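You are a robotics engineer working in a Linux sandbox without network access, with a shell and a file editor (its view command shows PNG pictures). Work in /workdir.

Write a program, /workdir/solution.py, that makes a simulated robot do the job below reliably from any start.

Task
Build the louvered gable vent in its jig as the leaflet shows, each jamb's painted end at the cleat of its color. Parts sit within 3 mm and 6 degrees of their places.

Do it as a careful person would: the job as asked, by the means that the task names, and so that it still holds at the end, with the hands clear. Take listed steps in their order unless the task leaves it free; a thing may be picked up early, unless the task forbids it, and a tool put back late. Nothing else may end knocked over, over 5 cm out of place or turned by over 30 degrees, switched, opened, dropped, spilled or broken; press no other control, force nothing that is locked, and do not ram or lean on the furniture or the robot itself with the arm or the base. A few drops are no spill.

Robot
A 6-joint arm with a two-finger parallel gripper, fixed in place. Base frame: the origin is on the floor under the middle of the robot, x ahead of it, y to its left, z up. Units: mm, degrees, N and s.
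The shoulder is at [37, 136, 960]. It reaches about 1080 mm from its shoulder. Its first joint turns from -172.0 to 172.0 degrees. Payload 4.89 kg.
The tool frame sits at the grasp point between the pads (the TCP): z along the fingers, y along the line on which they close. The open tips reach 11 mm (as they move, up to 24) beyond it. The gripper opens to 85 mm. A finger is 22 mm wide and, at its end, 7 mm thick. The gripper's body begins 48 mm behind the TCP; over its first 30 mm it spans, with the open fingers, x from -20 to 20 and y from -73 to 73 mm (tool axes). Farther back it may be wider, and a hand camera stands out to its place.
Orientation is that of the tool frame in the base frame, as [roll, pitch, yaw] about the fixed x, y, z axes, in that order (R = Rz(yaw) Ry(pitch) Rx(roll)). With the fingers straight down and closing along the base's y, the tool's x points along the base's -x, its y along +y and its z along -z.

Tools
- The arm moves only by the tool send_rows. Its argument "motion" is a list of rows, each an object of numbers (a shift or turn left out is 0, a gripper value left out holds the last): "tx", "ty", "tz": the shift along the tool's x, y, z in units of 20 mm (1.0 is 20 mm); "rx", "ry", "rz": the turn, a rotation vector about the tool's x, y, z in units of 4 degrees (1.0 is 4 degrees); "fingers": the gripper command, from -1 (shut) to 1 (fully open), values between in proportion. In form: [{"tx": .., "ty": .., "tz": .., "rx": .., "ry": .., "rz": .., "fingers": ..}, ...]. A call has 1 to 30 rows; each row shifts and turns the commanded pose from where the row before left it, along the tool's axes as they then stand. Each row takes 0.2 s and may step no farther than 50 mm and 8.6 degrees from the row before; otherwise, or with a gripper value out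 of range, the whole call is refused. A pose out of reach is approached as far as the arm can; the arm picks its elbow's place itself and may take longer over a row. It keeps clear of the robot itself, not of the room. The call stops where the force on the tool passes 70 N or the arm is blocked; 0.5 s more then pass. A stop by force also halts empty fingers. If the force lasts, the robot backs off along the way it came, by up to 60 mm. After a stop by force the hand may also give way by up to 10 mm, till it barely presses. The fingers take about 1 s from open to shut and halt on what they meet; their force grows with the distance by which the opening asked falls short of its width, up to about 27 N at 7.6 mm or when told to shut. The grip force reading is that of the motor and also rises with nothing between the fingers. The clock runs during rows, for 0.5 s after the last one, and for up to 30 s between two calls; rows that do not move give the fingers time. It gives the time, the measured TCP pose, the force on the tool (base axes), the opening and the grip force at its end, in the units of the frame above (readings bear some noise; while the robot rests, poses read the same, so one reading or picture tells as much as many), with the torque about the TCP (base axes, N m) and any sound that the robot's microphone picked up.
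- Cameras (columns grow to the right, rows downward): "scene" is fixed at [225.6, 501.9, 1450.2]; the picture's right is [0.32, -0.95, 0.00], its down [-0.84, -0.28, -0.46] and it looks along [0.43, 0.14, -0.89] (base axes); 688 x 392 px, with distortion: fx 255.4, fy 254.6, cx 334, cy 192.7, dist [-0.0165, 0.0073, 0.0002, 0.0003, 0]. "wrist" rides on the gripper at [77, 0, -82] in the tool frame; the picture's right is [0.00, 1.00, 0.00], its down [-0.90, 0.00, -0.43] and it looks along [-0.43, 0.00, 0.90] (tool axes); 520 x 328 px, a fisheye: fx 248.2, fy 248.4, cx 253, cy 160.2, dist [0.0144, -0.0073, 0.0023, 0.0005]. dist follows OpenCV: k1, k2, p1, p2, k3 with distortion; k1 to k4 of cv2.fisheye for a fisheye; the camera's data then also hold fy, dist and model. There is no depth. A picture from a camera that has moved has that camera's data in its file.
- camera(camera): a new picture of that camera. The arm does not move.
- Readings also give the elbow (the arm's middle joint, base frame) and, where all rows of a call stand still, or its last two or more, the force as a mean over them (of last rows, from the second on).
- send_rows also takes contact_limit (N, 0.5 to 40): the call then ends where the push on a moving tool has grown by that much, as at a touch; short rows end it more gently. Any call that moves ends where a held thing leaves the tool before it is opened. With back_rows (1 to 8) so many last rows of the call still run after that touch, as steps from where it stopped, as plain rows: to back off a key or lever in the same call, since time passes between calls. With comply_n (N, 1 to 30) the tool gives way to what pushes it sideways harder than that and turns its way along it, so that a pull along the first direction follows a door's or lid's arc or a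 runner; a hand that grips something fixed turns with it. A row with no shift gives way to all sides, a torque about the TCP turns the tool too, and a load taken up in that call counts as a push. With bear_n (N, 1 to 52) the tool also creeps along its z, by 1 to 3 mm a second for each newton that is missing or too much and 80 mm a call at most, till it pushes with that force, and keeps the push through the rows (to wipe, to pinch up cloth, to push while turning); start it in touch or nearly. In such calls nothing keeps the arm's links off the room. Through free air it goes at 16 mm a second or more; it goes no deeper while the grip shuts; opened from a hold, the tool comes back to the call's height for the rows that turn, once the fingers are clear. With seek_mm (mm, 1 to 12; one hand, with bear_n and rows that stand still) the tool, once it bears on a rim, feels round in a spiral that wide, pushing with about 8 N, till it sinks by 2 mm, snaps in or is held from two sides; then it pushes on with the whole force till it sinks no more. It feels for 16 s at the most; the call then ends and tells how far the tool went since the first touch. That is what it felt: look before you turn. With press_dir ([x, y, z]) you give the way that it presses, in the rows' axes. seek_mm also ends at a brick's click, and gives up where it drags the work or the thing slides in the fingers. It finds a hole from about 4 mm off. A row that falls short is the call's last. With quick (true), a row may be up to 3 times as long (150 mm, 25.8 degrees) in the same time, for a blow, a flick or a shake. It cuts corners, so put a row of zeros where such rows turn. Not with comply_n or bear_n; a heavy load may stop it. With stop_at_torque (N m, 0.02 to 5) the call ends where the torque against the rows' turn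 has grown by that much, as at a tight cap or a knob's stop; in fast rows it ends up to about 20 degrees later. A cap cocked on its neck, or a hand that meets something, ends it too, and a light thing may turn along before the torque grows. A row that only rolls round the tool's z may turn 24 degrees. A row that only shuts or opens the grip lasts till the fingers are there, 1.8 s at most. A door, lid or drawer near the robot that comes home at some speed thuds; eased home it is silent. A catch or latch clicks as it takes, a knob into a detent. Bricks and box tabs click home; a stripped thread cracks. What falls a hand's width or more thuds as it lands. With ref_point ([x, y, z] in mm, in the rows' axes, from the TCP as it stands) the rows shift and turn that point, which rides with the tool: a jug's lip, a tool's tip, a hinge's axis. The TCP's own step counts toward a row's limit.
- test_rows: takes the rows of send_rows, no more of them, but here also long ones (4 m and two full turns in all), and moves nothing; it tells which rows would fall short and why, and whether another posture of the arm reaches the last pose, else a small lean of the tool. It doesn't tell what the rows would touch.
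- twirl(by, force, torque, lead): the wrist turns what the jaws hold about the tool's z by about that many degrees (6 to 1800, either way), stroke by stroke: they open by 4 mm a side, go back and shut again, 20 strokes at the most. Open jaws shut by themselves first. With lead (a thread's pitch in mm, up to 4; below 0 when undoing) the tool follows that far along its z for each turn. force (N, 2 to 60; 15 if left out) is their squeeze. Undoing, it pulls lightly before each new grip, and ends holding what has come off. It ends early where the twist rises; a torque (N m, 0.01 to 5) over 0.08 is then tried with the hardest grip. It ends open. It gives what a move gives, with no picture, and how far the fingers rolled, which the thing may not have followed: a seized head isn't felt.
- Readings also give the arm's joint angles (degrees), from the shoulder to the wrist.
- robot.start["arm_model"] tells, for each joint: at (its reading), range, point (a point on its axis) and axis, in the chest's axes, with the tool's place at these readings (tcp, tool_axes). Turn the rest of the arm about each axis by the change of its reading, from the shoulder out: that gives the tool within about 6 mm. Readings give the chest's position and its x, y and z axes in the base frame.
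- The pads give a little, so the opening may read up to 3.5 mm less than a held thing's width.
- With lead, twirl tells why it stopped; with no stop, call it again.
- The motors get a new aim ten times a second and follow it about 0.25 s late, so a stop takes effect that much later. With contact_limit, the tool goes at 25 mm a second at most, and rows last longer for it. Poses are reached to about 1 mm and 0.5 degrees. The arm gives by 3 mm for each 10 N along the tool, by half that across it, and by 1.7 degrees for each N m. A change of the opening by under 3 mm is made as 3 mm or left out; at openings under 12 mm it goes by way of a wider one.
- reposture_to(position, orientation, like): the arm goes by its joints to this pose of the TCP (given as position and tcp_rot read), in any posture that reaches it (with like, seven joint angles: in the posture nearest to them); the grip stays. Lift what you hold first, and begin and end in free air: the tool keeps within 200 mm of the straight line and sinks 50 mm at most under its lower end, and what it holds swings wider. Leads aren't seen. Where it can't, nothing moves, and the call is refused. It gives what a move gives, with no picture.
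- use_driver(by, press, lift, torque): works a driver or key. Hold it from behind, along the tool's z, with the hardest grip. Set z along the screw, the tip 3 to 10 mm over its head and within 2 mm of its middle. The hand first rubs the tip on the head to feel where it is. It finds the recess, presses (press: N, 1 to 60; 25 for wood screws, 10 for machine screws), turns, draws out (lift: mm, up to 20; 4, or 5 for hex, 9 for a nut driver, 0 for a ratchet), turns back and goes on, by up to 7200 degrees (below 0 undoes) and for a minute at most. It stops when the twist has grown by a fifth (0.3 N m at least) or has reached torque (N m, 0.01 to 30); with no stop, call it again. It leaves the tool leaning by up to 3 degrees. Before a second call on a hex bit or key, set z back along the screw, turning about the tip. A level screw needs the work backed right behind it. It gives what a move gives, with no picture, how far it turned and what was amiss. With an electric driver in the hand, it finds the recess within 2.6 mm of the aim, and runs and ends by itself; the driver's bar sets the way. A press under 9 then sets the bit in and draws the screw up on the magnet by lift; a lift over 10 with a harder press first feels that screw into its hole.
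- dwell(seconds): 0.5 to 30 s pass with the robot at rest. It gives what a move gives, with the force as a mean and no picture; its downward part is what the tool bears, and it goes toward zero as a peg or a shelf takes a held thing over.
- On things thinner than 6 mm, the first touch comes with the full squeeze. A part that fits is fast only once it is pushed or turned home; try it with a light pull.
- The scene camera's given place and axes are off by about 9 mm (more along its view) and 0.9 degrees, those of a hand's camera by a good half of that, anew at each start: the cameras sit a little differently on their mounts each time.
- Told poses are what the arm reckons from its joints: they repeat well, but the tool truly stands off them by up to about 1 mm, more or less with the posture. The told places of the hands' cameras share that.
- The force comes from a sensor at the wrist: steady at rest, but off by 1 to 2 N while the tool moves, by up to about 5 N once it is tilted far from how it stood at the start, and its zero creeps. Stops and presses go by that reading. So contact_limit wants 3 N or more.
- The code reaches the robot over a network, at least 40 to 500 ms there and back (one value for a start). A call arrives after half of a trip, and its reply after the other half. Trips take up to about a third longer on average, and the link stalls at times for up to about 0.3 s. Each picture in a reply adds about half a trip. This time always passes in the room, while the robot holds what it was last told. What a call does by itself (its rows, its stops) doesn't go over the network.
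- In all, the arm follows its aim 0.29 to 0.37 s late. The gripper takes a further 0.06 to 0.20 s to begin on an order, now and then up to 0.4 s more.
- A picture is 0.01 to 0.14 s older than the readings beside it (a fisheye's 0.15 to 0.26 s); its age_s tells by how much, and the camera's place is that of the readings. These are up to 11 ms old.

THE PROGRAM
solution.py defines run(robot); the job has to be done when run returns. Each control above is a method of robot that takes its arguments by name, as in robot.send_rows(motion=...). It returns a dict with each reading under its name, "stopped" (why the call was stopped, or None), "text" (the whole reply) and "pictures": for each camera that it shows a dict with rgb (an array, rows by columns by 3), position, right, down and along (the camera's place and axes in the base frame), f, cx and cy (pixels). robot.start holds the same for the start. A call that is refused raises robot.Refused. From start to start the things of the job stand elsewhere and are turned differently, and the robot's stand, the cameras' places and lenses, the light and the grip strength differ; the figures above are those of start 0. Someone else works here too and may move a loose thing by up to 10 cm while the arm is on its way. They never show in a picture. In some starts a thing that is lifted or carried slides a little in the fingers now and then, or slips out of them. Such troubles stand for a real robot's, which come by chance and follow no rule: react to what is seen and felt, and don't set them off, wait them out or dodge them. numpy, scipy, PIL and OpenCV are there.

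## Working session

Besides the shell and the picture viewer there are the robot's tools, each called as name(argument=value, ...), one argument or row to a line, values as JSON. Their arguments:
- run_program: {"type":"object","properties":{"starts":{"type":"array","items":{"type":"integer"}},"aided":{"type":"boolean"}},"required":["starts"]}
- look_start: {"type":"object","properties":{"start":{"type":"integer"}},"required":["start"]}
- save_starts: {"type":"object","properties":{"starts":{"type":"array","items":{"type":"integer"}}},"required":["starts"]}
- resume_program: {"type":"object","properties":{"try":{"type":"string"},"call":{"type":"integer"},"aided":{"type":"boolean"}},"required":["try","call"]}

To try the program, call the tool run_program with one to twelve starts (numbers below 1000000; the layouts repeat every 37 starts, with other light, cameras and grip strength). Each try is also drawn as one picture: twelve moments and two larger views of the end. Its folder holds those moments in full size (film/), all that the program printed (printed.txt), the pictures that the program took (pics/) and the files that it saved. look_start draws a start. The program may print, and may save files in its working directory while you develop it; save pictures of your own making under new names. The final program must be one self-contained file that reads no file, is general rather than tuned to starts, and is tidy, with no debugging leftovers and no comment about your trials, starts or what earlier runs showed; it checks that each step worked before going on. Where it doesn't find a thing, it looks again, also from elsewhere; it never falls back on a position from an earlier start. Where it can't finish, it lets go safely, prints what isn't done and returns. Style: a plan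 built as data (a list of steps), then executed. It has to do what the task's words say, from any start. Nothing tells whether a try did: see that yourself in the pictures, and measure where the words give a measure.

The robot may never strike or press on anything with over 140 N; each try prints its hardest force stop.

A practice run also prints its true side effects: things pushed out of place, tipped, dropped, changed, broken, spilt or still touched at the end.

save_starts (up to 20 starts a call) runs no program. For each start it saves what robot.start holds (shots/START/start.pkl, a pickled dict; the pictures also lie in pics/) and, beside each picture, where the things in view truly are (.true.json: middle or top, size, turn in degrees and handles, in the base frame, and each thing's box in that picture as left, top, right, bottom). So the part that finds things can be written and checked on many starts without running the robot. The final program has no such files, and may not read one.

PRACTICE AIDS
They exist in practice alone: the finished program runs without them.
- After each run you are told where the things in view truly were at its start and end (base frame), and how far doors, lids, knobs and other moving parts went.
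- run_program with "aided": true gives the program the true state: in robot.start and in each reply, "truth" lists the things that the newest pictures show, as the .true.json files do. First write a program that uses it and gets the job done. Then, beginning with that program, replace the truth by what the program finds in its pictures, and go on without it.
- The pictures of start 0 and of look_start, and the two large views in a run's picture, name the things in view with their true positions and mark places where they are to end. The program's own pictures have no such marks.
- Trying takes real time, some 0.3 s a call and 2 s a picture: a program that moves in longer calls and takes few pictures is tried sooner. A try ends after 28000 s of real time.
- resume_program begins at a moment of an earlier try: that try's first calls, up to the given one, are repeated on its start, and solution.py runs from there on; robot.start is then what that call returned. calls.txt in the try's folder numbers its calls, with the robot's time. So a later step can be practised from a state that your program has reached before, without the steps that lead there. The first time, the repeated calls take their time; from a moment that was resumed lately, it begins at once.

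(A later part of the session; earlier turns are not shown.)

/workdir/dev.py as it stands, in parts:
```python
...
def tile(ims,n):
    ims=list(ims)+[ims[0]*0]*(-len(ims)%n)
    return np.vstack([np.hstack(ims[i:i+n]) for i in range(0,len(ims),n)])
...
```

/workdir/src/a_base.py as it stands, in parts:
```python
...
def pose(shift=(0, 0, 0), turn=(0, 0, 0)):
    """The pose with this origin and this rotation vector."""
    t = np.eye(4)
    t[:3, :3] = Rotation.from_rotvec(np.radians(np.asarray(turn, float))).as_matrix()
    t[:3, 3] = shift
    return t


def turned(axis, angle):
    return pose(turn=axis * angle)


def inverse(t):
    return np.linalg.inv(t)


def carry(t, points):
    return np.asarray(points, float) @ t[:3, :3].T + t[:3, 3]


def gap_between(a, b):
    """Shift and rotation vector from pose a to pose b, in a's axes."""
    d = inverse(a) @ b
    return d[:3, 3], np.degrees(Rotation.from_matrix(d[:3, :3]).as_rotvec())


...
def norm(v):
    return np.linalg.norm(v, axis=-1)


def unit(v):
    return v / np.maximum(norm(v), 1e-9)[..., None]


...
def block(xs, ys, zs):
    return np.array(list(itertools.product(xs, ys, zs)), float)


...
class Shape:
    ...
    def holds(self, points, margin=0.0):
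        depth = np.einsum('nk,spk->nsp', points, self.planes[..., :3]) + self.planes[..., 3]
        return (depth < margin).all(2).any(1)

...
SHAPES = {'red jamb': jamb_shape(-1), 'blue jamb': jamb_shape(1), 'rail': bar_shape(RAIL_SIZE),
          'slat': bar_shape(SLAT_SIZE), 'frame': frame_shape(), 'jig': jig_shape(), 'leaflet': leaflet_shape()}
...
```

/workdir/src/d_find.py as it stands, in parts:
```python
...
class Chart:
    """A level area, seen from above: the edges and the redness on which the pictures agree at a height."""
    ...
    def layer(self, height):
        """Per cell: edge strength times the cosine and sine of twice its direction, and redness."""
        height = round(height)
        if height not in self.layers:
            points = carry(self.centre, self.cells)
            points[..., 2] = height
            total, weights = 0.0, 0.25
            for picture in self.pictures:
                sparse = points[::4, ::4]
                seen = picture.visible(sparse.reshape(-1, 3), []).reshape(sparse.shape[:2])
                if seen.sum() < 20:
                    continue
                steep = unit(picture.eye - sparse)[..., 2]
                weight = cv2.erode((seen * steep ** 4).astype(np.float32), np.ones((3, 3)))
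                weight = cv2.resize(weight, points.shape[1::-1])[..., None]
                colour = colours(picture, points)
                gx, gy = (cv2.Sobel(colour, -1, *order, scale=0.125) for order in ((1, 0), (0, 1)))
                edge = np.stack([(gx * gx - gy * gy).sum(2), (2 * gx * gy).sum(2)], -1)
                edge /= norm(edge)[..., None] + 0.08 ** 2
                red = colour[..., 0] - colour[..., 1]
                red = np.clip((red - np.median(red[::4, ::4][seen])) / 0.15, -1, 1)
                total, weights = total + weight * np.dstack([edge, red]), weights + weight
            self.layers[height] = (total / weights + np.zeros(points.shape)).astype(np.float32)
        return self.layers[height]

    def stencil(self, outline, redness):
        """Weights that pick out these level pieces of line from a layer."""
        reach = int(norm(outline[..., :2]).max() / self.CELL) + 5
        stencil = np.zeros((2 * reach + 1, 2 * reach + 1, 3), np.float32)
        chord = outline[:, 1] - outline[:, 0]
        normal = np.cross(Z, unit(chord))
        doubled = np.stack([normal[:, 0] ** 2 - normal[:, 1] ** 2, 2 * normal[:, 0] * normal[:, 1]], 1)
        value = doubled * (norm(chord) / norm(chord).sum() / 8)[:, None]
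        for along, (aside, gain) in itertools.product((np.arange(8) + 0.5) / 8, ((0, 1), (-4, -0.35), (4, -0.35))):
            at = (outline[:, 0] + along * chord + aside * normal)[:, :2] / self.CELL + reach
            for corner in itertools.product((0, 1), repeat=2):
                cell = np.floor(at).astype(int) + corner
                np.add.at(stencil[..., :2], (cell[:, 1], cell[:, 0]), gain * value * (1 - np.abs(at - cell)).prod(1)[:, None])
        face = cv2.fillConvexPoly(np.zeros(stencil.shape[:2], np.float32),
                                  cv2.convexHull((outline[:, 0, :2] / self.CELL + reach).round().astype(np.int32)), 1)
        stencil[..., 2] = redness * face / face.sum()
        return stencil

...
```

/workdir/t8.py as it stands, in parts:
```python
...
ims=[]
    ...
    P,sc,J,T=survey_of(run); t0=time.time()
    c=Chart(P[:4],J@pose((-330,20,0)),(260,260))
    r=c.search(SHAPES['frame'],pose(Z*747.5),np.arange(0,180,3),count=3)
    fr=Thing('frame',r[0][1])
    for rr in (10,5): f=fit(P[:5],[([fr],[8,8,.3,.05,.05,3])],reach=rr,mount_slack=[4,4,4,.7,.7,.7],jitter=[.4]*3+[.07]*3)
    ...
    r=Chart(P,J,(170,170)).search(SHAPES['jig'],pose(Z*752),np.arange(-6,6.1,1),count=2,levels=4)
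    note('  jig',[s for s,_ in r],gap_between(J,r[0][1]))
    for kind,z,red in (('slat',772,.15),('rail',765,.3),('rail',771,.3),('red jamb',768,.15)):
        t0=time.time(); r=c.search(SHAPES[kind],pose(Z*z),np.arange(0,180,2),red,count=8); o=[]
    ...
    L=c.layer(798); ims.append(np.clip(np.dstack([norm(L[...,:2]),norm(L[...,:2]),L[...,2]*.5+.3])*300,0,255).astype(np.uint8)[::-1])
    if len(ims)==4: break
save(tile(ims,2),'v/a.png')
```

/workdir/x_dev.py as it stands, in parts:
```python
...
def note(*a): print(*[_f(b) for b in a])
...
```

View /workdir/v/a.png

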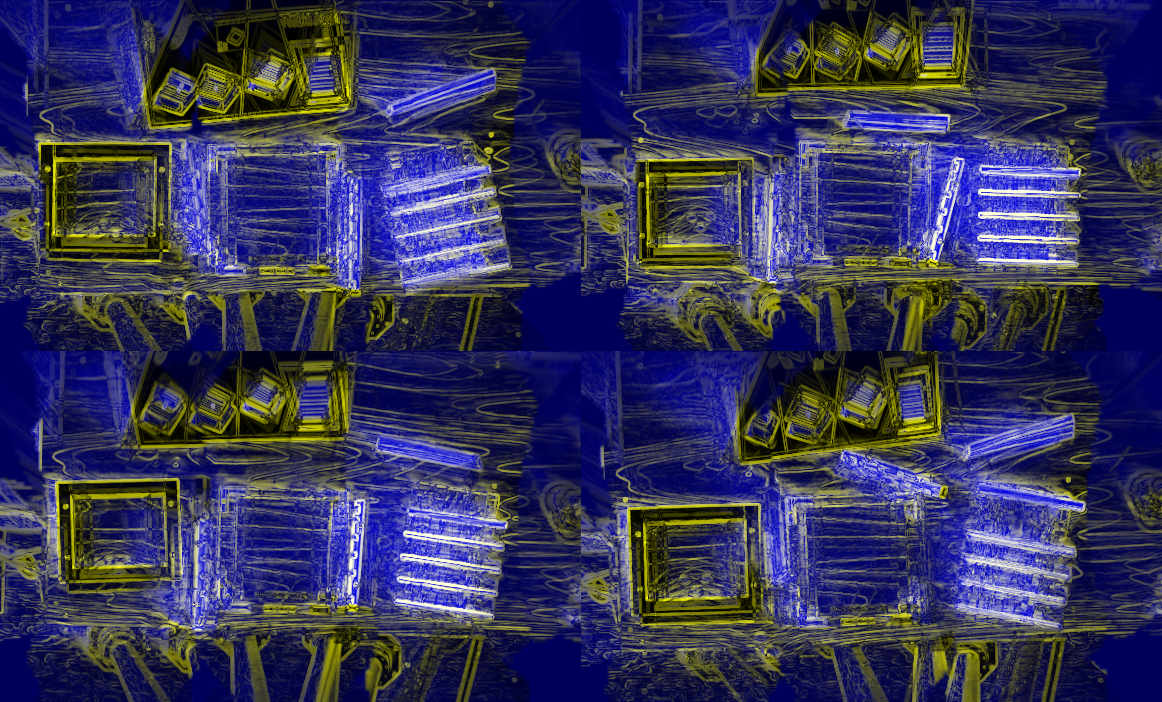

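```bash
cd /workdir && python3 - <<'EOF'
s=open('src/d_find.py').read()
s=s.replace("""                edge /= norm(edge)[..., None] + 0.08 ** 2
""","""                edge /= 0.5 * (norm(edge) + cv2.GaussianBlur(norm(edge), (0, 0), 1.5))[..., None] + 0.07 ** 2
                edge -= 0.7 * cv2.GaussianBlur(edge, (0, 0), 3)
""")
a=s.index("    def stencil(")
s=s[:a]+'''    def stencil(self, shape, lie, outline, redness):
        """Weights that pick out of a layer these level pieces of line and the face between them."""
        reach = int(norm(outline[..., :2]).max() / self.CELL) + 3
        span = np.arange(-reach, reach + 1) * self.CELL
        cells = block(span, span, [outline[0, 0, 2] - 0.5])[:, [1, 0, 2]]
        stencil = np.zeros((len(cells), 3))
        for a, b in outline[..., :2]:
            along = unit(b - a)
            normal, apart = along[::-1] * (-1, 1), cells[:, :2] - (a + b) / 2
            line = np.maximum(1 - np.abs(apart @ normal) / self.CELL, 0) * (np.abs(apart @ along) <= norm(b - a) / 2)
            stencil[:, :2] += np.outer(line, (normal[0] ** 2 - normal[1] ** 2, 2 * normal[0] * normal[1]))
        stencil /= norm(stencil).sum()
        face = shape.holds(carry(inverse(lie), cells))
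        stencil[:, 2] = redness * face / max(face.sum(), 1)
        return stencil.reshape(len(span), len(span), 3).astype(np.float32)

    def search(self, shape, lie, headings, redness=0.0, count=6, levels=1):
        """The likeliest poses of a shape that lies so (a pose above the origin), best first."""
        pieces = carry(lie, shape.pieces)
        pieces = pieces[np.abs(pieces[:, 0, 2] - pieces[:, 1, 2]) < 0.1]
        heights = pieces[:, 0, 2].round(1)
        stencils = {h: self.stencil(shape, lie, pieces[heights == h], redness) for h in np.unique(heights)[-levels:]}
        best, best_heading = np.full(self.cells.shape[:2], -9.0), np.zeros(self.cells.shape[:2])
        for angle in headings:
            score = 0
            for height, stencil in stencils.items():
                swing = cv2.getRotationMatrix2D((len(stencil) // 2,) * 2, -float(angle), 1)
                swung = cv2.warpAffine(stencil, swing, stencil.shape[:2]) @ turned(Z, 2 * angle)[:3, :3].T
                score += sum(cv2.filter2D(self.layer(height)[..., k], -1, swung[..., k], borderType=cv2.BORDER_CONSTANT)
                             for k in range(3))
            best_heading[score > best] = angle
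            best = np.maximum(best, score)
        peaks = np.argwhere(best == cv2.dilate(best, np.ones((7, 7))))
        found = []
        for cell in sorted(map(tuple, peaks), key=lambda c: -best[c])[:20 * count]:
            at = self.centre @ pose(self.cells[cell], Z * best_heading[cell])
            at[2, 3] = 0
            if all(norm(gap_between(other, at)[0] * (1 / 12, 1, 1)) > 6 for _, other in found):
                found.append((best[cell], at))
        return [(score, at @ lie) for score, at in found[:count]]
'''
open('src/d_find.py','w').write(s)
s=open('t8.py').read()
s=s.replace("""    c=Chart(P[:4],J@pose((-330,20,0)),(260,260))
    r=c.search(SHAPES['frame'],pose(Z*747.5),np.arange(0,180,3),count=3)
""","""    r=sorted([Chart([p],J@pose((-330,20,0)),(260,260)).search(SHAPES['frame'],pose(Z*747.5),np.arange(0,180,2),-.3,count=1)[0] for p in P[:3]],key=lambda r:-r[0])
    note([gap_between([t for t in T if t.kind=='frame'][0].at,a)[0][:2] for _,a in r])
""").replace("if len(ims)==4: break","").replace("tile(ims,2)","tile(ims[:4],2)")
s=s.replace("    note('  jig'","    if 0: note('  jig'").replace("for kind,z,red in (('slat',772,.15),('rail',765,.3),('rail',771,.3),('red jamb',768,.15))","for kind,z,red in (('slat',772,.1),('rail',765,.15),('rail',771,.15),('red jamb',768,.1))").replace("count=8","count=6")
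open('t8.py','w').write(s)
EOF
python3 t8.py
```

```text
((-6.39 4.53) (-2.23 -5.40) (7.80 -7.24))
016_start41 (0.48 0.47 0.46) (0.95 542.5) ((-0.07 -0.30 0.04) (-0.06 0.04 -0.07)) ((-6.02 2.54 9.44) (-0.24 0.01 0.01)) 3.67
   slat 772 0.75slat(0,0) 0.71slat(2,0) 0.71slat(0,0) 0.52- 0.50- 0.49slat(3,0) 2.8s
   rail 765 0.55rail(0,0) 0.51rail(-2,0) 0.40slat(0,0) 0.38- 0.37- 0.34slat(0,0) 2.8s
   rail 771 0.62rail(-2,0) 0.46- 0.44- 0.41- 0.41- 0.40rail(3,3) 2.7s
   red jamb 768 0.44blue(0,0) 0.34slat(0,-5) 0.33slat(-6,-4) 0.30slat(-5,-4) 0.29slat(0,4) 0.28slat(-7,-5) 2.7s
((0.10 -3.50) (4.18 0.43) (-3.82 0.58))
016_start47 (0.54 0.50 0.48) (0.92 568.1) ((-0.28 0.54 -0.01) (-0.06 0.04 -0.35)) ((1.69 2.51 -1.59) (-0.29 -0.35 0.25)) 3.79
   slat 772 0.75slat(-1,0) 0.72slat(-1,0) 0.70slat(0,0) 0.52slat(0,0) 0.51- 0.46blue(0,-4) 2.7s
   rail 765 0.54rail(0,0) 0.41- 0.40slat(-1,1) 0.38slat(0,0) 0.38rail(0,0) 0.36- 2.7s
   rail 771 0.58rail(-2,0) 0.48- 0.42slat(0,-3) 0.41- 0.41- 0.41- 2.7s
   red jamb 768 0.47blue(-1,1) 0.44red (0,0) 0.32slat(0,3) 0.32slat(-1,3) 0.31- 0.31slat(0,4) 2.7s
((-2.60 -2.17) (1.52 1.71) (-4.54 -0.11))
016_start58 (0.50 0.48 0.43) (0.92 493.0) ((-0.61 -0.61 -0.02) (-0.07 0.02 0.09)) ((-0.41 -2.14 -5.53) (-0.38 -0.42 0.36)) 3.82
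   slat 772 0.65slat(0,0) 0.62slat(0,0) 0.59slat(-5,0) 0.48slat(0,-1) 0.46- 0.45blue(0,-3) 2.6s
   rail 765 0.50rail(1,0) 0.42rail(-3,0) 0.39- 0.36slat(0,0) 0.35- 0.35slat(-2,2) 2.7s
   rail 771 0.57rail(0,0) 0.46- 0.44slat(0,-3) 0.43- 0.40- 0.40slat(-7,-3) 2.7s
   red jamb 768 0.46blue(0,0) 0.45red (0,0) 0.32- 0.30- 0.30- 0.28- 2.6s
((-8.65 3.57) (6.96 -8.94) (-2.97 -6.62))
016_start60 (0.47 0.44 0.43) (0.94 562.2) ((-0.99 0.09 0.06) (-0.02 0.04 -0.27)) ((-1.18 2.02 11.8) (-0.16 -0.83 -0.11)) 3.73
   slat 772 0.65slat(0,0) 0.61slat(3,0) 0.59slat(-1,0) 0.52slat(0,0) 0.50- 0.42- 2.7s
   rail 765 0.44rail(0,-1) 0.44rail(-1,1) 0.36- 0.35slat(-4,0) 0.32- 0.32slat(2,-1) 2.8s
   rail 771 0.55rail(-1,0) 0.39slat(0,-1) 0.38rail(4,2) 0.38- 0.38- 0.37- 2.7s
   red jamb 768 0.35rail(-11,-1) 0.33blue(0,0) 0.30- 0.30slat(0,4) 0.30- 0.28red (-1,1) 2.6s
((5.09 0.76) (-3.36 -2.15) (-0.59 3.53))
016_start63 (0.56 0.51 0.39) (0.91 518.2) ((-0.27 -0.45 0.02) (-0.01 -0.09 0.09)) ((-2.44 0.39 4.23) (-0.05 -0.26 -0.01)) 3.84
   slat 772 0.61slat(2,-1) 0.59slat(-3,0) 0.51slat(-1,-1) 0.49blue(1,-4) 0.48slat(0,-1) 0.46- 2.8s
   rail 765 0.49rail(-2,1) 0.48rail(1,0) 0.40slat(2,0) 0.39- 0.38slat(0,-1) 0.37slat(-1,0) 2.8s
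   rail 771 0.57rail(0,-1) 0.55rail(1,-1) 0.48slat(1,-3) 0.46- 0.43- 0.41slat(0,-3) 2.7s
   red jamb 768 0.54blue(0,0) 0.41red (0,0) 0.32- 0.32- 0.31- 0.29slat(1,4) 2.5s
((8.98 -0.78) (-0.92 3.48) (-7.33 -12.4))
016_start72 (0.52 0.45 0.38) (0.98 571.5) ((-0.49 -0.21 0.04) (-0.06 0.01 -0.07)) ((3.95 -3.44 6.77) (0.07 0.31 0.50)) 3.71
   slat 772 0.69slat(0,0) 0.67slat(-8,0) 0.65slat(-1,0) 0.54slat(1,0) 0.49- 0.49- 2.7s
   rail 765 0.60rail(-1,0) 0.52rail(0,1) 0.40- 0.35- 0.31slat(1,-1) 0.30- 2.7s
   rail 771 0.61rail(0,0) 0.44- 0.44slat(1,-4) 0.43rail(-3,4) 0.41- 0.40slat(1,-3) 2.8s
   red jamb 768 0.44blue(0,0) 0.34- 0.32- 0.31slat(1,4) 0.30slat(0,3) 0.30rail(0,0) 2.7s
((5.36 -1.07) (-4.22 3.86) (5.92 4.91))
007_start2 (0.50 0.49 0.45) (0.91 514.3) ((0.21 0.52 -0.02) (-0.17 -0.02 -179.9)) ((3.56 1.95 -3.01) (-0.27 0.42 -0.35)) 3.76
   slat 772 0.63slat(0,0) 0.63slat(0,0) 0.62slat(0,0) 0.42- 0.41- 0.40- 2.6s
   rail 765 0.54rail(0,0) 0.38slat(1,-2) 0.37rail(0,0) 0.36slat(1,0) 0.36- 0.36- 2.8s
   rail 771 0.55rail(0,0) 0.39- 0.39- 0.39- 0.38- 0.38slat(0,-2) 2.8s
   red jamb 768 0.36red (0,1) 0.33slat(0,-4) 0.33- 0.31slat(9,-5) 0.28- 0.27blue(0,0) 2.6s
((-7.07 -9.45) (-10.3 -3.00) (-4.63 10.4))
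007_start33 (0.45 0.41 0.40) (0.96 579.6) ((0.28 0.21 0.07) (0.04 -0.06 0.40)) ((1.75 -1.02 14.2) (-0.68 -0.50 0.61)) 3.73
   slat 772 0.72slat(0,-1) 0.58slat(0,-1) 0.52slat(1,-1) 0.52slat(0,-1) 0.49- 0.41- 2.8s
   rail 765 0.62rail(1,0) 0.48slat(-3,-1) 0.46- 0.43- 0.39rail(-2,5) 0.37slat(1,0) 2.8s
   rail 771 0.50rail(2,-4) 0.49slat(0,-3) 0.43rail(0,0) 0.41slat(0,-3) 0.39- 0.39slat(-1,-3) 2.8s
   red jamb 768 0.46blue(0,0) 0.42red (0,0) 0.29- 0.29- 0.28slat(-7,4) 0.27- 2.6s
((1.03 1.43) (-5.12 -4.41) (0.93 -2.57))
007_start35 (0.68 0.67 0.66) (0.96 537.7) ((-1.66 -0.72 -0.01) (-0.06 0.07 0.02)) ((3.51 1.28 -1.10) (-0.26 -0.12 0.33)) 3.88
   slat 772 0.73slat(-1,0) 0.67slat(-6,0) 0.65slat(0,0) 0.48- 0.46- 0.45- 2.7s
   rail 765 0.59rail(0,1) 0.58rail(0,1) 0.41- 0.40- 0.39- 0.39- 2.6s
   rail 771 0.60rail(0,0) 0.45- 0.44rail(-3,4) 0.44- 0.43- 0.42- 2.6s
   red jamb 768 0.45blue(0,1) 0.34- 0.34slat(0,3) 0.31- 0.31red (0,0) 0.30- 2.6s
```

```bash
cd /workdir && ls && wc -l src/*.py && cat src/a_base.py
```

```text
ba.py
build.py
dev.py
jigs.json
jigs.py
leaf.pkl
metro.py
pics
plan_t.py
reach.py
reach2.py
runs
shots
solution.py
src
start0
t1.pkl
t1.py
t2.py
t3.py
t4.py
t5.py
t6.py
t7.py
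t8.py
util.py
v
x_dev.py
x_rec.py
x_survey.py
x_t.py
  253 src/a_base.py
  201 src/b_vision.py
  118 src/c_arm.py
   85 src/d_find.py
  266 src/e_job.py
  923 total
"""Builds the louvered gable vent in its jig.

Every part has an edge model that is fitted to pictures of the wrist camera, on the bench, in the
hand and in the jig. Lengths are in mm, angles in degrees, poses are 4 x 4 matrices.
"""
import itertools

import cv2
import numpy as np
from scipy.spatial import ConvexHull
from scipy.spatial.transform import Rotation

X, Y, Z = np.eye(3)


class Trouble(Exception):
    """A step did not go as planned."""


# ---------------------------------------------------------------- poses

def pose(shift=(0, 0, 0), turn=(0, 0, 0)):
    """The pose with this origin and this rotation vector."""
    t = np.eye(4)
    t[:3, :3] = Rotation.from_rotvec(np.radians(np.asarray(turn, float))).as_matrix()
    t[:3, 3] = shift
    return t


def turned(axis, angle):
    return pose(turn=axis * angle)


def inverse(t):
    return np.linalg.inv(t)


def carry(t, points):
    return np.asarray(points, float) @ t[:3, :3].T + t[:3, 3]


def gap_between(a, b):
    """Shift and rotation vector from pose a to pose b, in a's axes."""
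    d = inverse(a) @ b
    return d[:3, 3], np.degrees(Rotation.from_matrix(d[:3, :3]).as_rotvec())


def blend(a, b, share):
    shift, turn = gap_between(a, b)
    return a @ pose(shift * share, turn * share)


def heading(t):
    return np.degrees(np.arctan2(t[1, 0], t[0, 0]))


def norm(v):
    return np.linalg.norm(v, axis=-1)


def unit(v):
    return v / np.maximum(norm(v), 1e-9)[..., None]


def wrapped(angle, period=360.0):
    return (angle + period / 2) % period - period / 2


def sin(angle):
    return np.sin(np.radians(angle))


def cos(angle):
    return np.cos(np.radians(angle))


def tan(angle):
    return np.tan(np.radians(angle))


# ---------------------------------------------------------------- shapes

def block(xs, ys, zs):
    return np.array(list(itertools.product(xs, ys, zs)), float)


def chamfered(xs, ys, zs, chamfer):
    inset = np.array([chamfer, -chamfer])
    return np.vstack([block(xs, ys, (zs[0], zs[1] - chamfer)),
                      block(np.sort(xs) + inset, np.sort(ys) + inset, zs[1:])])


def ring(centre, radius, sides=8):
    angles = np.arange(sides + 1) * 360 / sides
    points = np.asarray(centre) + radius * np.stack([cos(angles), sin(angles), 0 * angles], 1)
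    return list(zip(points[:-1], points[1:]))


def faces_of(solid):
    """The planes (outward normal, offset) that bound a convex solid."""
    planes = ConvexHull(solid).equations
    return planes[np.unique(planes.round(3) + 0.0, axis=0, return_index=True)[1]]


class Shape:
    """Convex solids and the short pieces of line that show on them: creases and marks."""

    PIECE = 12.0

    def __init__(self, solids, marks=(), plain=()):
        self.corners = np.vstack(list(solids) + list(plain))
        self.radius = norm(self.corners).max()
        hulls = [faces_of(s) for s in list(solids) + list(plain)]
        most = max(len(h) for h in hulls)
        self.planes = np.array([h[np.arange(most) % len(h)] for h in hulls])
        pieces = [p for mark in marks for p in self.split(*mark)]
        for solid, hull in zip(solids, hulls):
            on = np.abs(solid @ hull[:, :3].T + hull[:, 3]) < 1e-4
            for i, j in itertools.combinations(range(len(hull)), 2):
                ends = solid[on[:, i] & on[:, j]]
                if len(ends) >= 2:
                    pieces += [p for p in self.split(ends[0], ends[-1]) if self.is_crease(*p)]
        self.pieces = np.array(pieces).reshape(-1, 2, 3)

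    def split(self, a, b):
        points = np.linspace(a, b, int(np.ceil(norm(np.subtract(b, a)) / self.PIECE)) + 1)
        return list(zip(points[:-1], points[1:]))

    def holds(self, points, margin=0.0):
        depth = np.einsum('nk,spk->nsp', points, self.planes[..., :3]) + self.planes[..., 3]
        return (depth < margin).all(2).any(1)

    def is_crease(self, a, b):
        u, v = np.linalg.svd((b - a)[None])[2][1:]
        angles = np.arange(24)[:, None] * 15 + 7
        inside = self.holds((a + b) / 2 + 0.2 * (cos(angles) * u + sin(angles) * v))
        return 0 < inside.sum() < 24 and (inside == np.roll(inside, 12)).any()

    def hides(self, eye, points):
        """Which points (in the shape's axes) it hides from the eye."""
        rays = points - eye
        height = self.planes[..., :3] @ eye + self.planes[..., 3] + 0.02
        rate = np.einsum('nk,spk->nsp', rays, self.planes[..., :3])
        rate[np.abs(rate) < 1e-9] = 1e-9
        cut = -height / rate
        enter = np.where(rate < 0, cut, 0).max(2)
        leave = np.where(rate > 0, cut, 1).min(2)
        return ((leave - enter) * norm(rays)[:, None] > 0.3).any(1)


# Parts: x along the length, y across, z up, the origin in the middle.
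JAMB_SIZE = np.array([220.0, 18.0, 56.0])
RAIL_SIZE = np.array([201.0, 14.7, 50.0])
SLAT_SIZE = np.array([201.0, 8.0, 52.0])
FRAME_SIZE = np.array([248.0, 234.0, 15.0])
FRAME_BAR = 32.2
JAMB_X = 101.0                 # a jamb's middle from the jig's
RAIL_Y, RAIL_GROOVE = 92.0, (15.2, 17.6)       # the groove's width at its floor and at its top
MOUTHS_Y, MOUTH = (-36.4, -0.4, 35.6, 71.6), 11.0
LOUVER = 35.0                  # the slats' lean from upright, away from the painted ends
GROOVE_FLOOR = 6.0
DOWEL_Y, DOWEL_OUT = 60.0, 4.5
JIG_BOARD, STAND_BOARD = 12.0, 6.0
LEAFLET = (420.0, 152.0, 264.0)    # width, and how far back and how high its top edge lies


def bar_shape(size):
    return Shape([block(*[(-s / 2, s / 2) for s in size])])


def jamb_shape(side):
    """A jamb with its painted end at -x and its grooves towards side * y."""
    end, half, top = JAMB_SIZE / 2
    floor = GROOVE_FLOOR - top
    run = (top - floor) * tan(LOUVER)
    walls = [(y + s * MOUTH / 2 - run, y + s * MOUTH / 2) for y in MOUTHS_Y for s in (-1, 1)]
    walls += [tuple(y + s * width / 2 for width in RAIL_GROOVE) for y in (-RAIL_Y, RAIL_Y) for s in (-1, 1)]
    walls = sorted(walls + [(-end, -end), (end, end)])
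    front = (0, side * half)
    teeth = [np.vstack([block((a[0], b[0]), front, [floor]), block((a[1], b[1]), front, [top])])
             for a, b in zip(walls[::2], walls[1::2])]
    body = [block((-end, end), (0, -side * half), (-top, top)), block((-end, end), front, (-top, floor))]
    paint, back = walls[1][1], -side * half
    marks = [((paint, 0, top), (paint, back, top)), ((paint, back, top), (paint, back, -top))]
    dowels = [block((-2.6, 2.6), (-2.6, 2.6), (0, 10)) + (s * DOWEL_Y, -side * DOWEL_OUT, top) for s in (-1, 1)]
    return Shape(body + teeth, marks, dowels)


def frame_shape():
    x, y, z = FRAME_SIZE / 2
    inner_x, inner_y = x - FRAME_BAR, y - FRAME_BAR
    bars = [block((s * inner_x, s * x), (-y, y), (-z, z)) for s in (-1, 1)]
    bars += [block((-inner_x, inner_x), (s * inner_y, s * y), (-z, z)) for s in (-1, 1)]
    holes = block((-1, 1), (-1, 1), [1]) * (JAMB_X + DOWEL_OUT, DOWEL_Y, z)
    return Shape(bars, [piece for hole in holes for piece in ring(hole, 3.6)])


def jig_shape():
    """The jig: x from the red cleat to the blue one, y away from them, the origin on its board."""
    solids = [block((-129, 129), (-129, 129), (-JIG_BOARD, 0)), chamfered((-91.5, 91.5), (-110.5, 110.5), (0, 6), 1.8)]
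    marks = []
    for sx, sy in itertools.product((-1, 1), repeat=2):
        solids += [chamfered((sx * 110.5, sx * 128.5), (sy * 70, sy * 128.5), (0, 16), 3),
                   chamfered((sx * 70, sx * 114), (sy * 110.5, sy * 128.5), (0, 16), 3)]
        marks += ring((sx * 119, sy * 95.6, 17), 3.2)
    return Shape(solids, marks)


def leaflet_shape():
    width, back, height = LEAFLET
    sides = (-width / 2, width / 2)
    return Shape([np.vstack([block(sides, (0, back + 20), [0]), block(sides, (back, back + 20), [height])])])


def finger_reach(opening):
    """How far the finger tips stand out beyond the TCP."""
    return 24 - 57 * (1 - np.sqrt(1 - ((opening / 2 - 5) / 59) ** 2))


def hand_shape(opening):
    """The fingers and their links, somewhat larger than life, in the tool's axes."""
    half, tip = opening / 2, finger_reach(opening)
    solids = []
    for s in (-1, 1):
        solids += [np.vstack([block((-12, 12), (s * (half - 1), s * (half + 9)), [tip + 1.5]),
                              block((-12, 12), (s * (half - 1), s * (half + 16)), [tip - 14, tip - 45])]),
                   np.vstack([block((-21, 21), (s * (half - 1), s * (half + 28)), [tip - 39]),
                              block((-21, 21), (0, s * 78), [-85])])]
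    return Shape([], plain=solids)


def hand_points(opening):
    """Points on the outside of the fingers, and on the gripper's body, the camera and the wrist."""
    half, tip, across = opening / 2, finger_reach(opening), np.linspace(-1, 1, 7)
    finger = np.vstack([block(11 * across, (half, half + 7), [tip]),
                        block(11 * across, [half + 13], (tip - 12, tip - 24, tip - 36)),
                        block(20 * across, (half + 5, half + 16, half + 27), [tip - 48]),
                        block(20 * across, (25, half + 30), (-50, -75))])
    body = [block(20 * across, 18 * across, [-48]), block(38 * across, 36 * across, [-78]),
            block(78 + 23 * across, 24 * across, (-72, -105))]
    body += [np.array(ring(-Z * back, radius))[:, 0] for back, radius in ((130, 45), (180, 45), (230, 60), (290, 65))]
    return np.vstack([finger, finger * (1, -1, 1)]), np.vstack(body)


SHAPES = {'red jamb': jamb_shape(-1), 'blue jamb': jamb_shape(1), 'rail': bar_shape(RAIL_SIZE),
          'slat': bar_shape(SLAT_SIZE), 'frame': frame_shape(), 'jig': jig_shape(), 'leaflet': leaflet_shape()}


class Thing:
    """A thing of some kind at a pose."""

    def __init__(self, kind, at):
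        self.kind, self.at, self.shape = kind, at, SHAPES[kind]
```

```bash
cd /workdir && cat src/b_vision.py src/d_find.py
```

```text
# ---------------------------------------------------------------- pictures

class Picture:
    """One picture. `mount` is the camera's true pose in its told one."""

    def __init__(self, data, mount, tool=None, opening=None):
        self.data, self.mount, self.tool = data, mount, tool
        self.rgb = cv2.GaussianBlur(data['rgb'].astype(np.float32), (0, 0), 0.6)
        self.fisheye = data.get('model') == 'fisheye'
        self.told = pose(data['position'])
        self.told[:3, :3] = Rotation.from_matrix(np.stack([data[k] for k in ('right', 'down', 'along')], 1)).as_matrix()
        self.hand = None if tool is None else hand_shape(opening)

    @property
    def camera(self):
        return self.told @ self.mount

    @property
    def eye(self):
        return self.camera[:3, 3]

    def lens(self, points):
        """Pixels of points given in the camera's axes."""
        x, y, z = np.moveaxis(points, -1, 0)
        k = self.data['dist']
        if self.fisheye:
            r = np.hypot(x, y) + 1e-9
            t = np.arctan2(r, z)
            scale = t * (1 + t * t * (k[0] + t * t * (k[1] + t * t * (k[2] + t * t * k[3])))) / r
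            u, v = x * scale, y * scale
        else:
            a, b = (np.clip(c / np.maximum(z, 1e-3), -3, 3) for c in (x, y))
            r2 = a * a + b * b
            scale = 1 + r2 * (k[0] + r2 * (k[1] + r2 * k[4]))
            u = a * scale + 2 * k[2] * a * b + k[3] * (r2 + 2 * a * a)
            v = b * scale + 2 * k[3] * a * b + k[2] * (r2 + 2 * b * b)
        return np.stack([self.data['cx'] + self.data['f'] * u, self.data['cy'] + self.data['fy'] * v], -1)

    def pixels(self, points):
        return self.lens(carry(inverse(self.camera), points))

    def on_level(self, pixels, height):
        """Where the rays through these pixels meet a level plane (NaN if they pass above it)."""
        flat = (np.asarray(pixels, float) - (self.data['cx'], self.data['cy'])) / (self.data['f'], self.data['fy'])
        wanted = flat.copy()
        for _ in range(5):
            radius = norm(flat)[..., None]
            rays = np.concatenate([unit(flat) * np.sin(radius), np.cos(radius)] if self.fisheye
                                  else [flat, np.ones_like(radius)], -1)
            flat += wanted - (self.lens(rays) - (self.data['cx'], self.data['cy'])) / (self.data['f'], self.data['fy'])
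        rays = rays @ self.camera[:3, :3].T
        return self.eye + rays * (height - self.eye[2]) / np.where(rays[..., 2:] < -0.1, rays[..., 2:], np.nan)

    def shows(self, pixels, border=4):
        rows, columns = self.rgb.shape[:2]
        u, v = np.moveaxis(pixels, -1, 0)
        inside = (u > border) & (u < columns - 1 - border) & (v > border) & (v < rows - 1 - border)
        if self.fisheye:
            inside &= np.hypot(u - self.data['cx'], v - self.data['cy']) < 1.04 * self.data['f'] - border
        return inside

    def sample(self, pixels, image=None):
        flat = pixels.reshape(-1, pixels.shape[-2], 2).astype(np.float32)
        out = cv2.remap(self.rgb if image is None else image, flat[..., 0], flat[..., 1], cv2.INTER_LINEAR,
                        borderMode=cv2.BORDER_REPLICATE)
        return out.reshape(pixels.shape[:-1] + out.shape[2:])

    def visible(self, points, things):
        """Which points lie in the picture and are hidden neither by the hand nor by the things."""
        seen = self.shows(self.pixels(points))
        screens = [(t.shape, t.at) for t in things] + ([(self.hand, self.tool)] if self.hand else [])
        for shape, at in screens:
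            if seen.any():
                back = inverse(at)
                seen[seen] = ~shape.hides(carry(back, self.eye), carry(back, points[seen]))
        return seen


class Edges:
    """The visible pieces of a thing in a picture, and the colour steps found across each of them."""

    STEP = 0.5

    def __init__(self, picture, thing, others, reach):
        self.picture, self.thing = picture, thing
        pieces = thing.shape.pieces
        along = np.linspace(0.12, 0.88, 8)[:, None]
        points = carry(thing.at, pieces[:, :1] + along * (pieces[:, 1:] - pieces[:, :1]))
        screens = [thing] + [t for t in others if t is not thing]
        seen = picture.visible(points[:, [0, -1]].reshape(-1, 3), screens).reshape(-1, 2).all(1)
        pixels = picture.pixels(points)
        seen &= norm(pixels[:, -1] - pixels[:, 0]) > 1.0
        pixels, self.index = pixels[seen], np.flatnonzero(seen)
        self.middle = pieces[seen].mean(1)
        self.count = len(pixels)
        if not self.count:
            return
        chord = pixels[:, -1] - pixels[:, 0]
        self.normal = unit(chord)[:, ::-1] * (1, -1)
        self.origin = picture.pixels(carry(thing.at, self.middle))
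        across = np.arange(-reach - 1, reach + 1.01, self.STEP)
        spots = pixels[:, :, None] + across[:, None] * self.normal[:, None, None]
        profile = picture.sample(spots).mean(1)
        slope = norm(profile[:, 2:] - profile[:, :-2])
        left, peak, right = slope[:, :-2], slope[:, 1:-1], slope[:, 2:]
        is_step = (peak > left) & (peak >= right) & picture.shows(spots[:, 4, 2:-2], 1)
        self.strength = is_step * peak / (norm(profile[:, 2:-2]) + 60)
        bend = np.minimum(left - 2 * peak + right, -1e-9)
        self.offset = across[2:-2] + self.STEP * np.clip((left - right) / (2 * bend), -0.5, 0.5)
        self.weight = np.minimum(norm(chord) / 8, 1) * np.where(self.crowded(chord), 0.15, 1)

    def crowded(self, chord):
        """Which pieces have a parallel neighbour too near to be told from it."""
        apart = self.origin[None] - self.origin[:, None]
        across = np.abs(np.einsum('ijk,ik->ij', apart, self.normal))
        along = np.abs(np.einsum('ijk,ik->ij', apart, unit(chord)))
        parallel = np.abs(self.normal @ self.normal.T) > 0.95
        return (parallel & (across > 0.2) & (across < 2.5) & (along < 0.6 * norm(chord)[:, None])).any(1)

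    def match(self, spread):
        """For each piece: how far off the likeliest step lies (pixels), and its strength."""
        now = ((self.picture.pixels(carry(self.thing.at, self.middle)) - self.origin) * self.normal).sum(1)
        off = self.offset - now[:, None]
        best = (self.strength * np.exp(-0.5 * (off / spread) ** 2)).argmax(1)
        rows = np.arange(self.count)
        return off[rows, best], self.strength[rows, best]

    def slopes(self):
        """How the pieces move across the picture with the thing's pose and with the camera's."""
        to_camera = inverse(self.picture.camera) @ self.thing.at
        points = carry(to_camera, self.middle)
        lens = self.picture.lens
        rate = np.stack([((lens(points + 0.05 * e) - lens(points - 0.05 * e)) * self.normal).sum(1) * 10
                         for e in np.eye(3)], 1)
        own = rate @ to_camera[:3, :3]
        return (np.hstack([own, np.radians(np.cross(self.middle, own))]),
                -np.hstack([rate, np.radians(np.cross(points, rate))]))


def fit(pictures, groups, others=(), reach=6.0, mount_slack=None, jitter=None):
    """Moves things till their edges lie on those of the pictures.

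    A group is (things, slack): they move as one, and slack holds the likely error of the first
    one's pose along and about its own axes. A thing may be in several groups. With mount_slack the
    camera's mount is fitted too, with jitter a small error of each picture's pose.
    Returns the share of each thing's visible edges that was found, and their number.
    """
    things = list(dict.fromkeys(t for members, _ in groups for t in members))
    slacks = [slack for _, slack in groups]
    slacks += [mount_slack] * (mount_slack is not None) + [jitter] * (len(pictures) if jitter is not None else 0)
    stiffness = 1 / np.maximum(np.concatenate(slacks), 1e-4) ** 2
    moved = np.zeros(len(stiffness))
    told = [p.told for p in pictures]
    screens = list(dict.fromkeys([*things, *others]))
    for window, spreads in ((reach, reach * np.array([0.7, 0.5, 0.35, 0.25])), (3.0, (1.2, 1.0, 0.8, 0.8))):
        edges = [e for e in (Edges(p, t, screens, window) for p in pictures for t in things) if e.count]
        for spread in spreads:
            normal, pull = np.diag(stiffness), -stiffness * moved
            for e in edges:
                off, strength = e.match(spread)
                weight = e.weight * strength ** 2 / (strength ** 2 + 0.04 ** 2) / (1 + (off / (0.5 * spread)) ** 2)
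                of_thing, of_camera = e.slopes()
                rows = np.zeros((e.count, len(moved)))
                for k, (members, _) in enumerate(groups):
                    if e.thing in members:
                        local = inverse(members[0].at) @ e.thing.at
                        push = of_thing[:, :3] @ local[:3, :3].T
                        twist = of_thing[:, 3:] @ local[:3, :3].T + np.radians(np.cross(local[:3, 3], push))
                        rows[:, 6 * k:6 * k + 6] = np.hstack([push, twist])
                k = 6 * len(groups)
                if mount_slack is not None:
                    rows[:, k:k + 6] = of_camera
                    k += 6
                if jitter is not None:
                    k += 6 * pictures.index(e.picture)
                    rows[:, k:k + 6] = of_camera
                weighted = rows.T * weight / (0.5 * spread) ** 2
                normal += weighted @ rows
                pull += weighted @ off
            step = np.linalg.solve(normal, pull)
            moved += step
            steps = iter(pose(s[:3], s[3:]) for s in step.reshape(-1, 6))
            for members, _ in groups:
                change = members[0].at @ next(steps) @ inverse(members[0].at)
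                for thing in members:
                    thing.at = change @ thing.at
            if mount_slack is not None:
                pictures[0].mount[:] = pictures[0].mount @ next(steps)
            for picture, change in zip(pictures, steps):
                picture.told = picture.told @ change
    found = {t: [0.0, 0.0] for t in things}
    for e in edges:
        off, strength = e.match(0.8)
        found[e.thing][0] += (e.weight * (np.abs(off) < 0.9) * np.minimum(strength / 0.04, 1)).sum()
        found[e.thing][1] += e.weight.sum()
    fit.edges = edges; fit.moved = moved; fit.cov = np.linalg.inv(normal); fit.told = [p.told for p in pictures]  # DEV
    for picture, was in zip(pictures, told):
        picture.told = was
    return {t: (hit / max(total, 1e-9), total) for t, (hit, total) in found.items()}


# ---------------------------------------------------------------- finding things

def colours(picture, points):
    """Logarithms of the colours that show at these points."""
    return np.log(picture.sample(picture.pixels(points)) + 8)


class Chart:
    """A level area, seen from above: the edges and the redness on which the pictures agree at a height."""

    CELL = 2.0

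    def __init__(self, pictures, centre, half_size):
        self.pictures, self.centre, self.layers = pictures, centre, {}
        xs, ys = (np.arange(-h, h + 1, self.CELL) for h in half_size)
        self.cells = np.stack([*np.meshgrid(xs, ys), np.zeros((len(ys), len(xs)))], -1)

    def layer(self, height):
        """Per cell: edge strength times the cosine and sine of twice its direction, and redness."""
        height = round(height)
        if height not in self.layers:
            points = carry(self.centre, self.cells)
            points[..., 2] = height
            total, weights = 0.0, 0.25
            for picture in self.pictures:
                sparse = points[::4, ::4]
                seen = picture.visible(sparse.reshape(-1, 3), []).reshape(sparse.shape[:2])
                if seen.sum() < 20:
                    continue
                steep = unit(picture.eye - sparse)[..., 2]
                weight = cv2.erode((seen * steep ** 4).astype(np.float32), np.ones((3, 3)))
                weight = cv2.resize(weight, points.shape[1::-1])[..., None]
                colour = colours(picture, points)
                gx, gy = (cv2.Sobel(colour, -1, *order, scale=0.125) for order in ((1, 0), (0, 1)))
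                edge = np.stack([(gx * gx - gy * gy).sum(2), (2 * gx * gy).sum(2)], -1)
                edge /= 0.5 * (norm(edge) + cv2.GaussianBlur(norm(edge), (0, 0), 1.5))[..., None] + 0.07 ** 2
                edge -= 0.7 * cv2.GaussianBlur(edge, (0, 0), 3)
                red = colour[..., 0] - colour[..., 1]
                red = np.clip((red - np.median(red[::4, ::4][seen])) / 0.15, -1, 1)
                total, weights = total + weight * np.dstack([edge, red]), weights + weight
            self.layers[height] = (total / weights + np.zeros(points.shape)).astype(np.float32)
        return self.layers[height]

    def stencil(self, shape, lie, outline, redness):
        """Weights that pick out of a layer these level pieces of line and the face between them."""
        reach = int(norm(outline[..., :2]).max() / self.CELL) + 3
        span = np.arange(-reach, reach + 1) * self.CELL
        cells = block(span, span, [outline[0, 0, 2] - 0.5])[:, [1, 0, 2]]
        stencil = np.zeros((len(cells), 3))
        for a, b in outline[..., :2]:
            along = unit(b - a)
            normal, apart = along[::-1] * (-1, 1), cells[:, :2] - (a + b) / 2
            line = np.maximum(1 - np.abs(apart @ normal) / self.CELL, 0) * (np.abs(apart @ along) <= norm(b - a) / 2)
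            stencil[:, :2] += np.outer(line, (normal[0] ** 2 - normal[1] ** 2, 2 * normal[0] * normal[1]))
        stencil /= norm(stencil).sum()
        face = shape.holds(carry(inverse(lie), cells))
        stencil[:, 2] = redness * face / max(face.sum(), 1)
        return stencil.reshape(len(span), len(span), 3).astype(np.float32)

    def search(self, shape, lie, headings, redness=0.0, count=6, levels=1):
        """The likeliest poses of a shape that lies so (a pose above the origin), best first."""
        pieces = carry(lie, shape.pieces)
        pieces = pieces[np.abs(pieces[:, 0, 2] - pieces[:, 1, 2]) < 0.1]
        heights = pieces[:, 0, 2].round(1)
        stencils = {h: self.stencil(shape, lie, pieces[heights == h], redness) for h in np.unique(heights)[-levels:]}
        best, best_heading = np.full(self.cells.shape[:2], -9.0), np.zeros(self.cells.shape[:2])
        for angle in headings:
            score = 0
            for height, stencil in stencils.items():
                swing = cv2.getRotationMatrix2D((len(stencil) // 2,) * 2, -float(angle), 1)
                swung = cv2.warpAffine(stencil, swing, stencil.shape[:2]) @ turned(Z, 2 * angle)[:3, :3].T
                score += sum(cv2.filter2D(self.layer(height)[..., k], -1, swung[..., k], borderType=cv2.BORDER_CONSTANT)
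                             for k in range(3))
            best_heading[score > best] = angle
            best = np.maximum(best, score)
        peaks = np.argwhere(best == cv2.dilate(best, np.ones((7, 7))))
        found = []
        for cell in sorted(map(tuple, peaks), key=lambda c: -best[c])[:20 * count]:
            at = self.centre @ pose(self.cells[cell], Z * best_heading[cell])
            at[2, 3] = 0
            if all(norm(gap_between(other, at)[0] * (1 / 12, 1, 1)) > 6 for _, other in found):
                found.append((best[cell], at))
        return [(score, at @ lie) for score, at in found[:count]]
```

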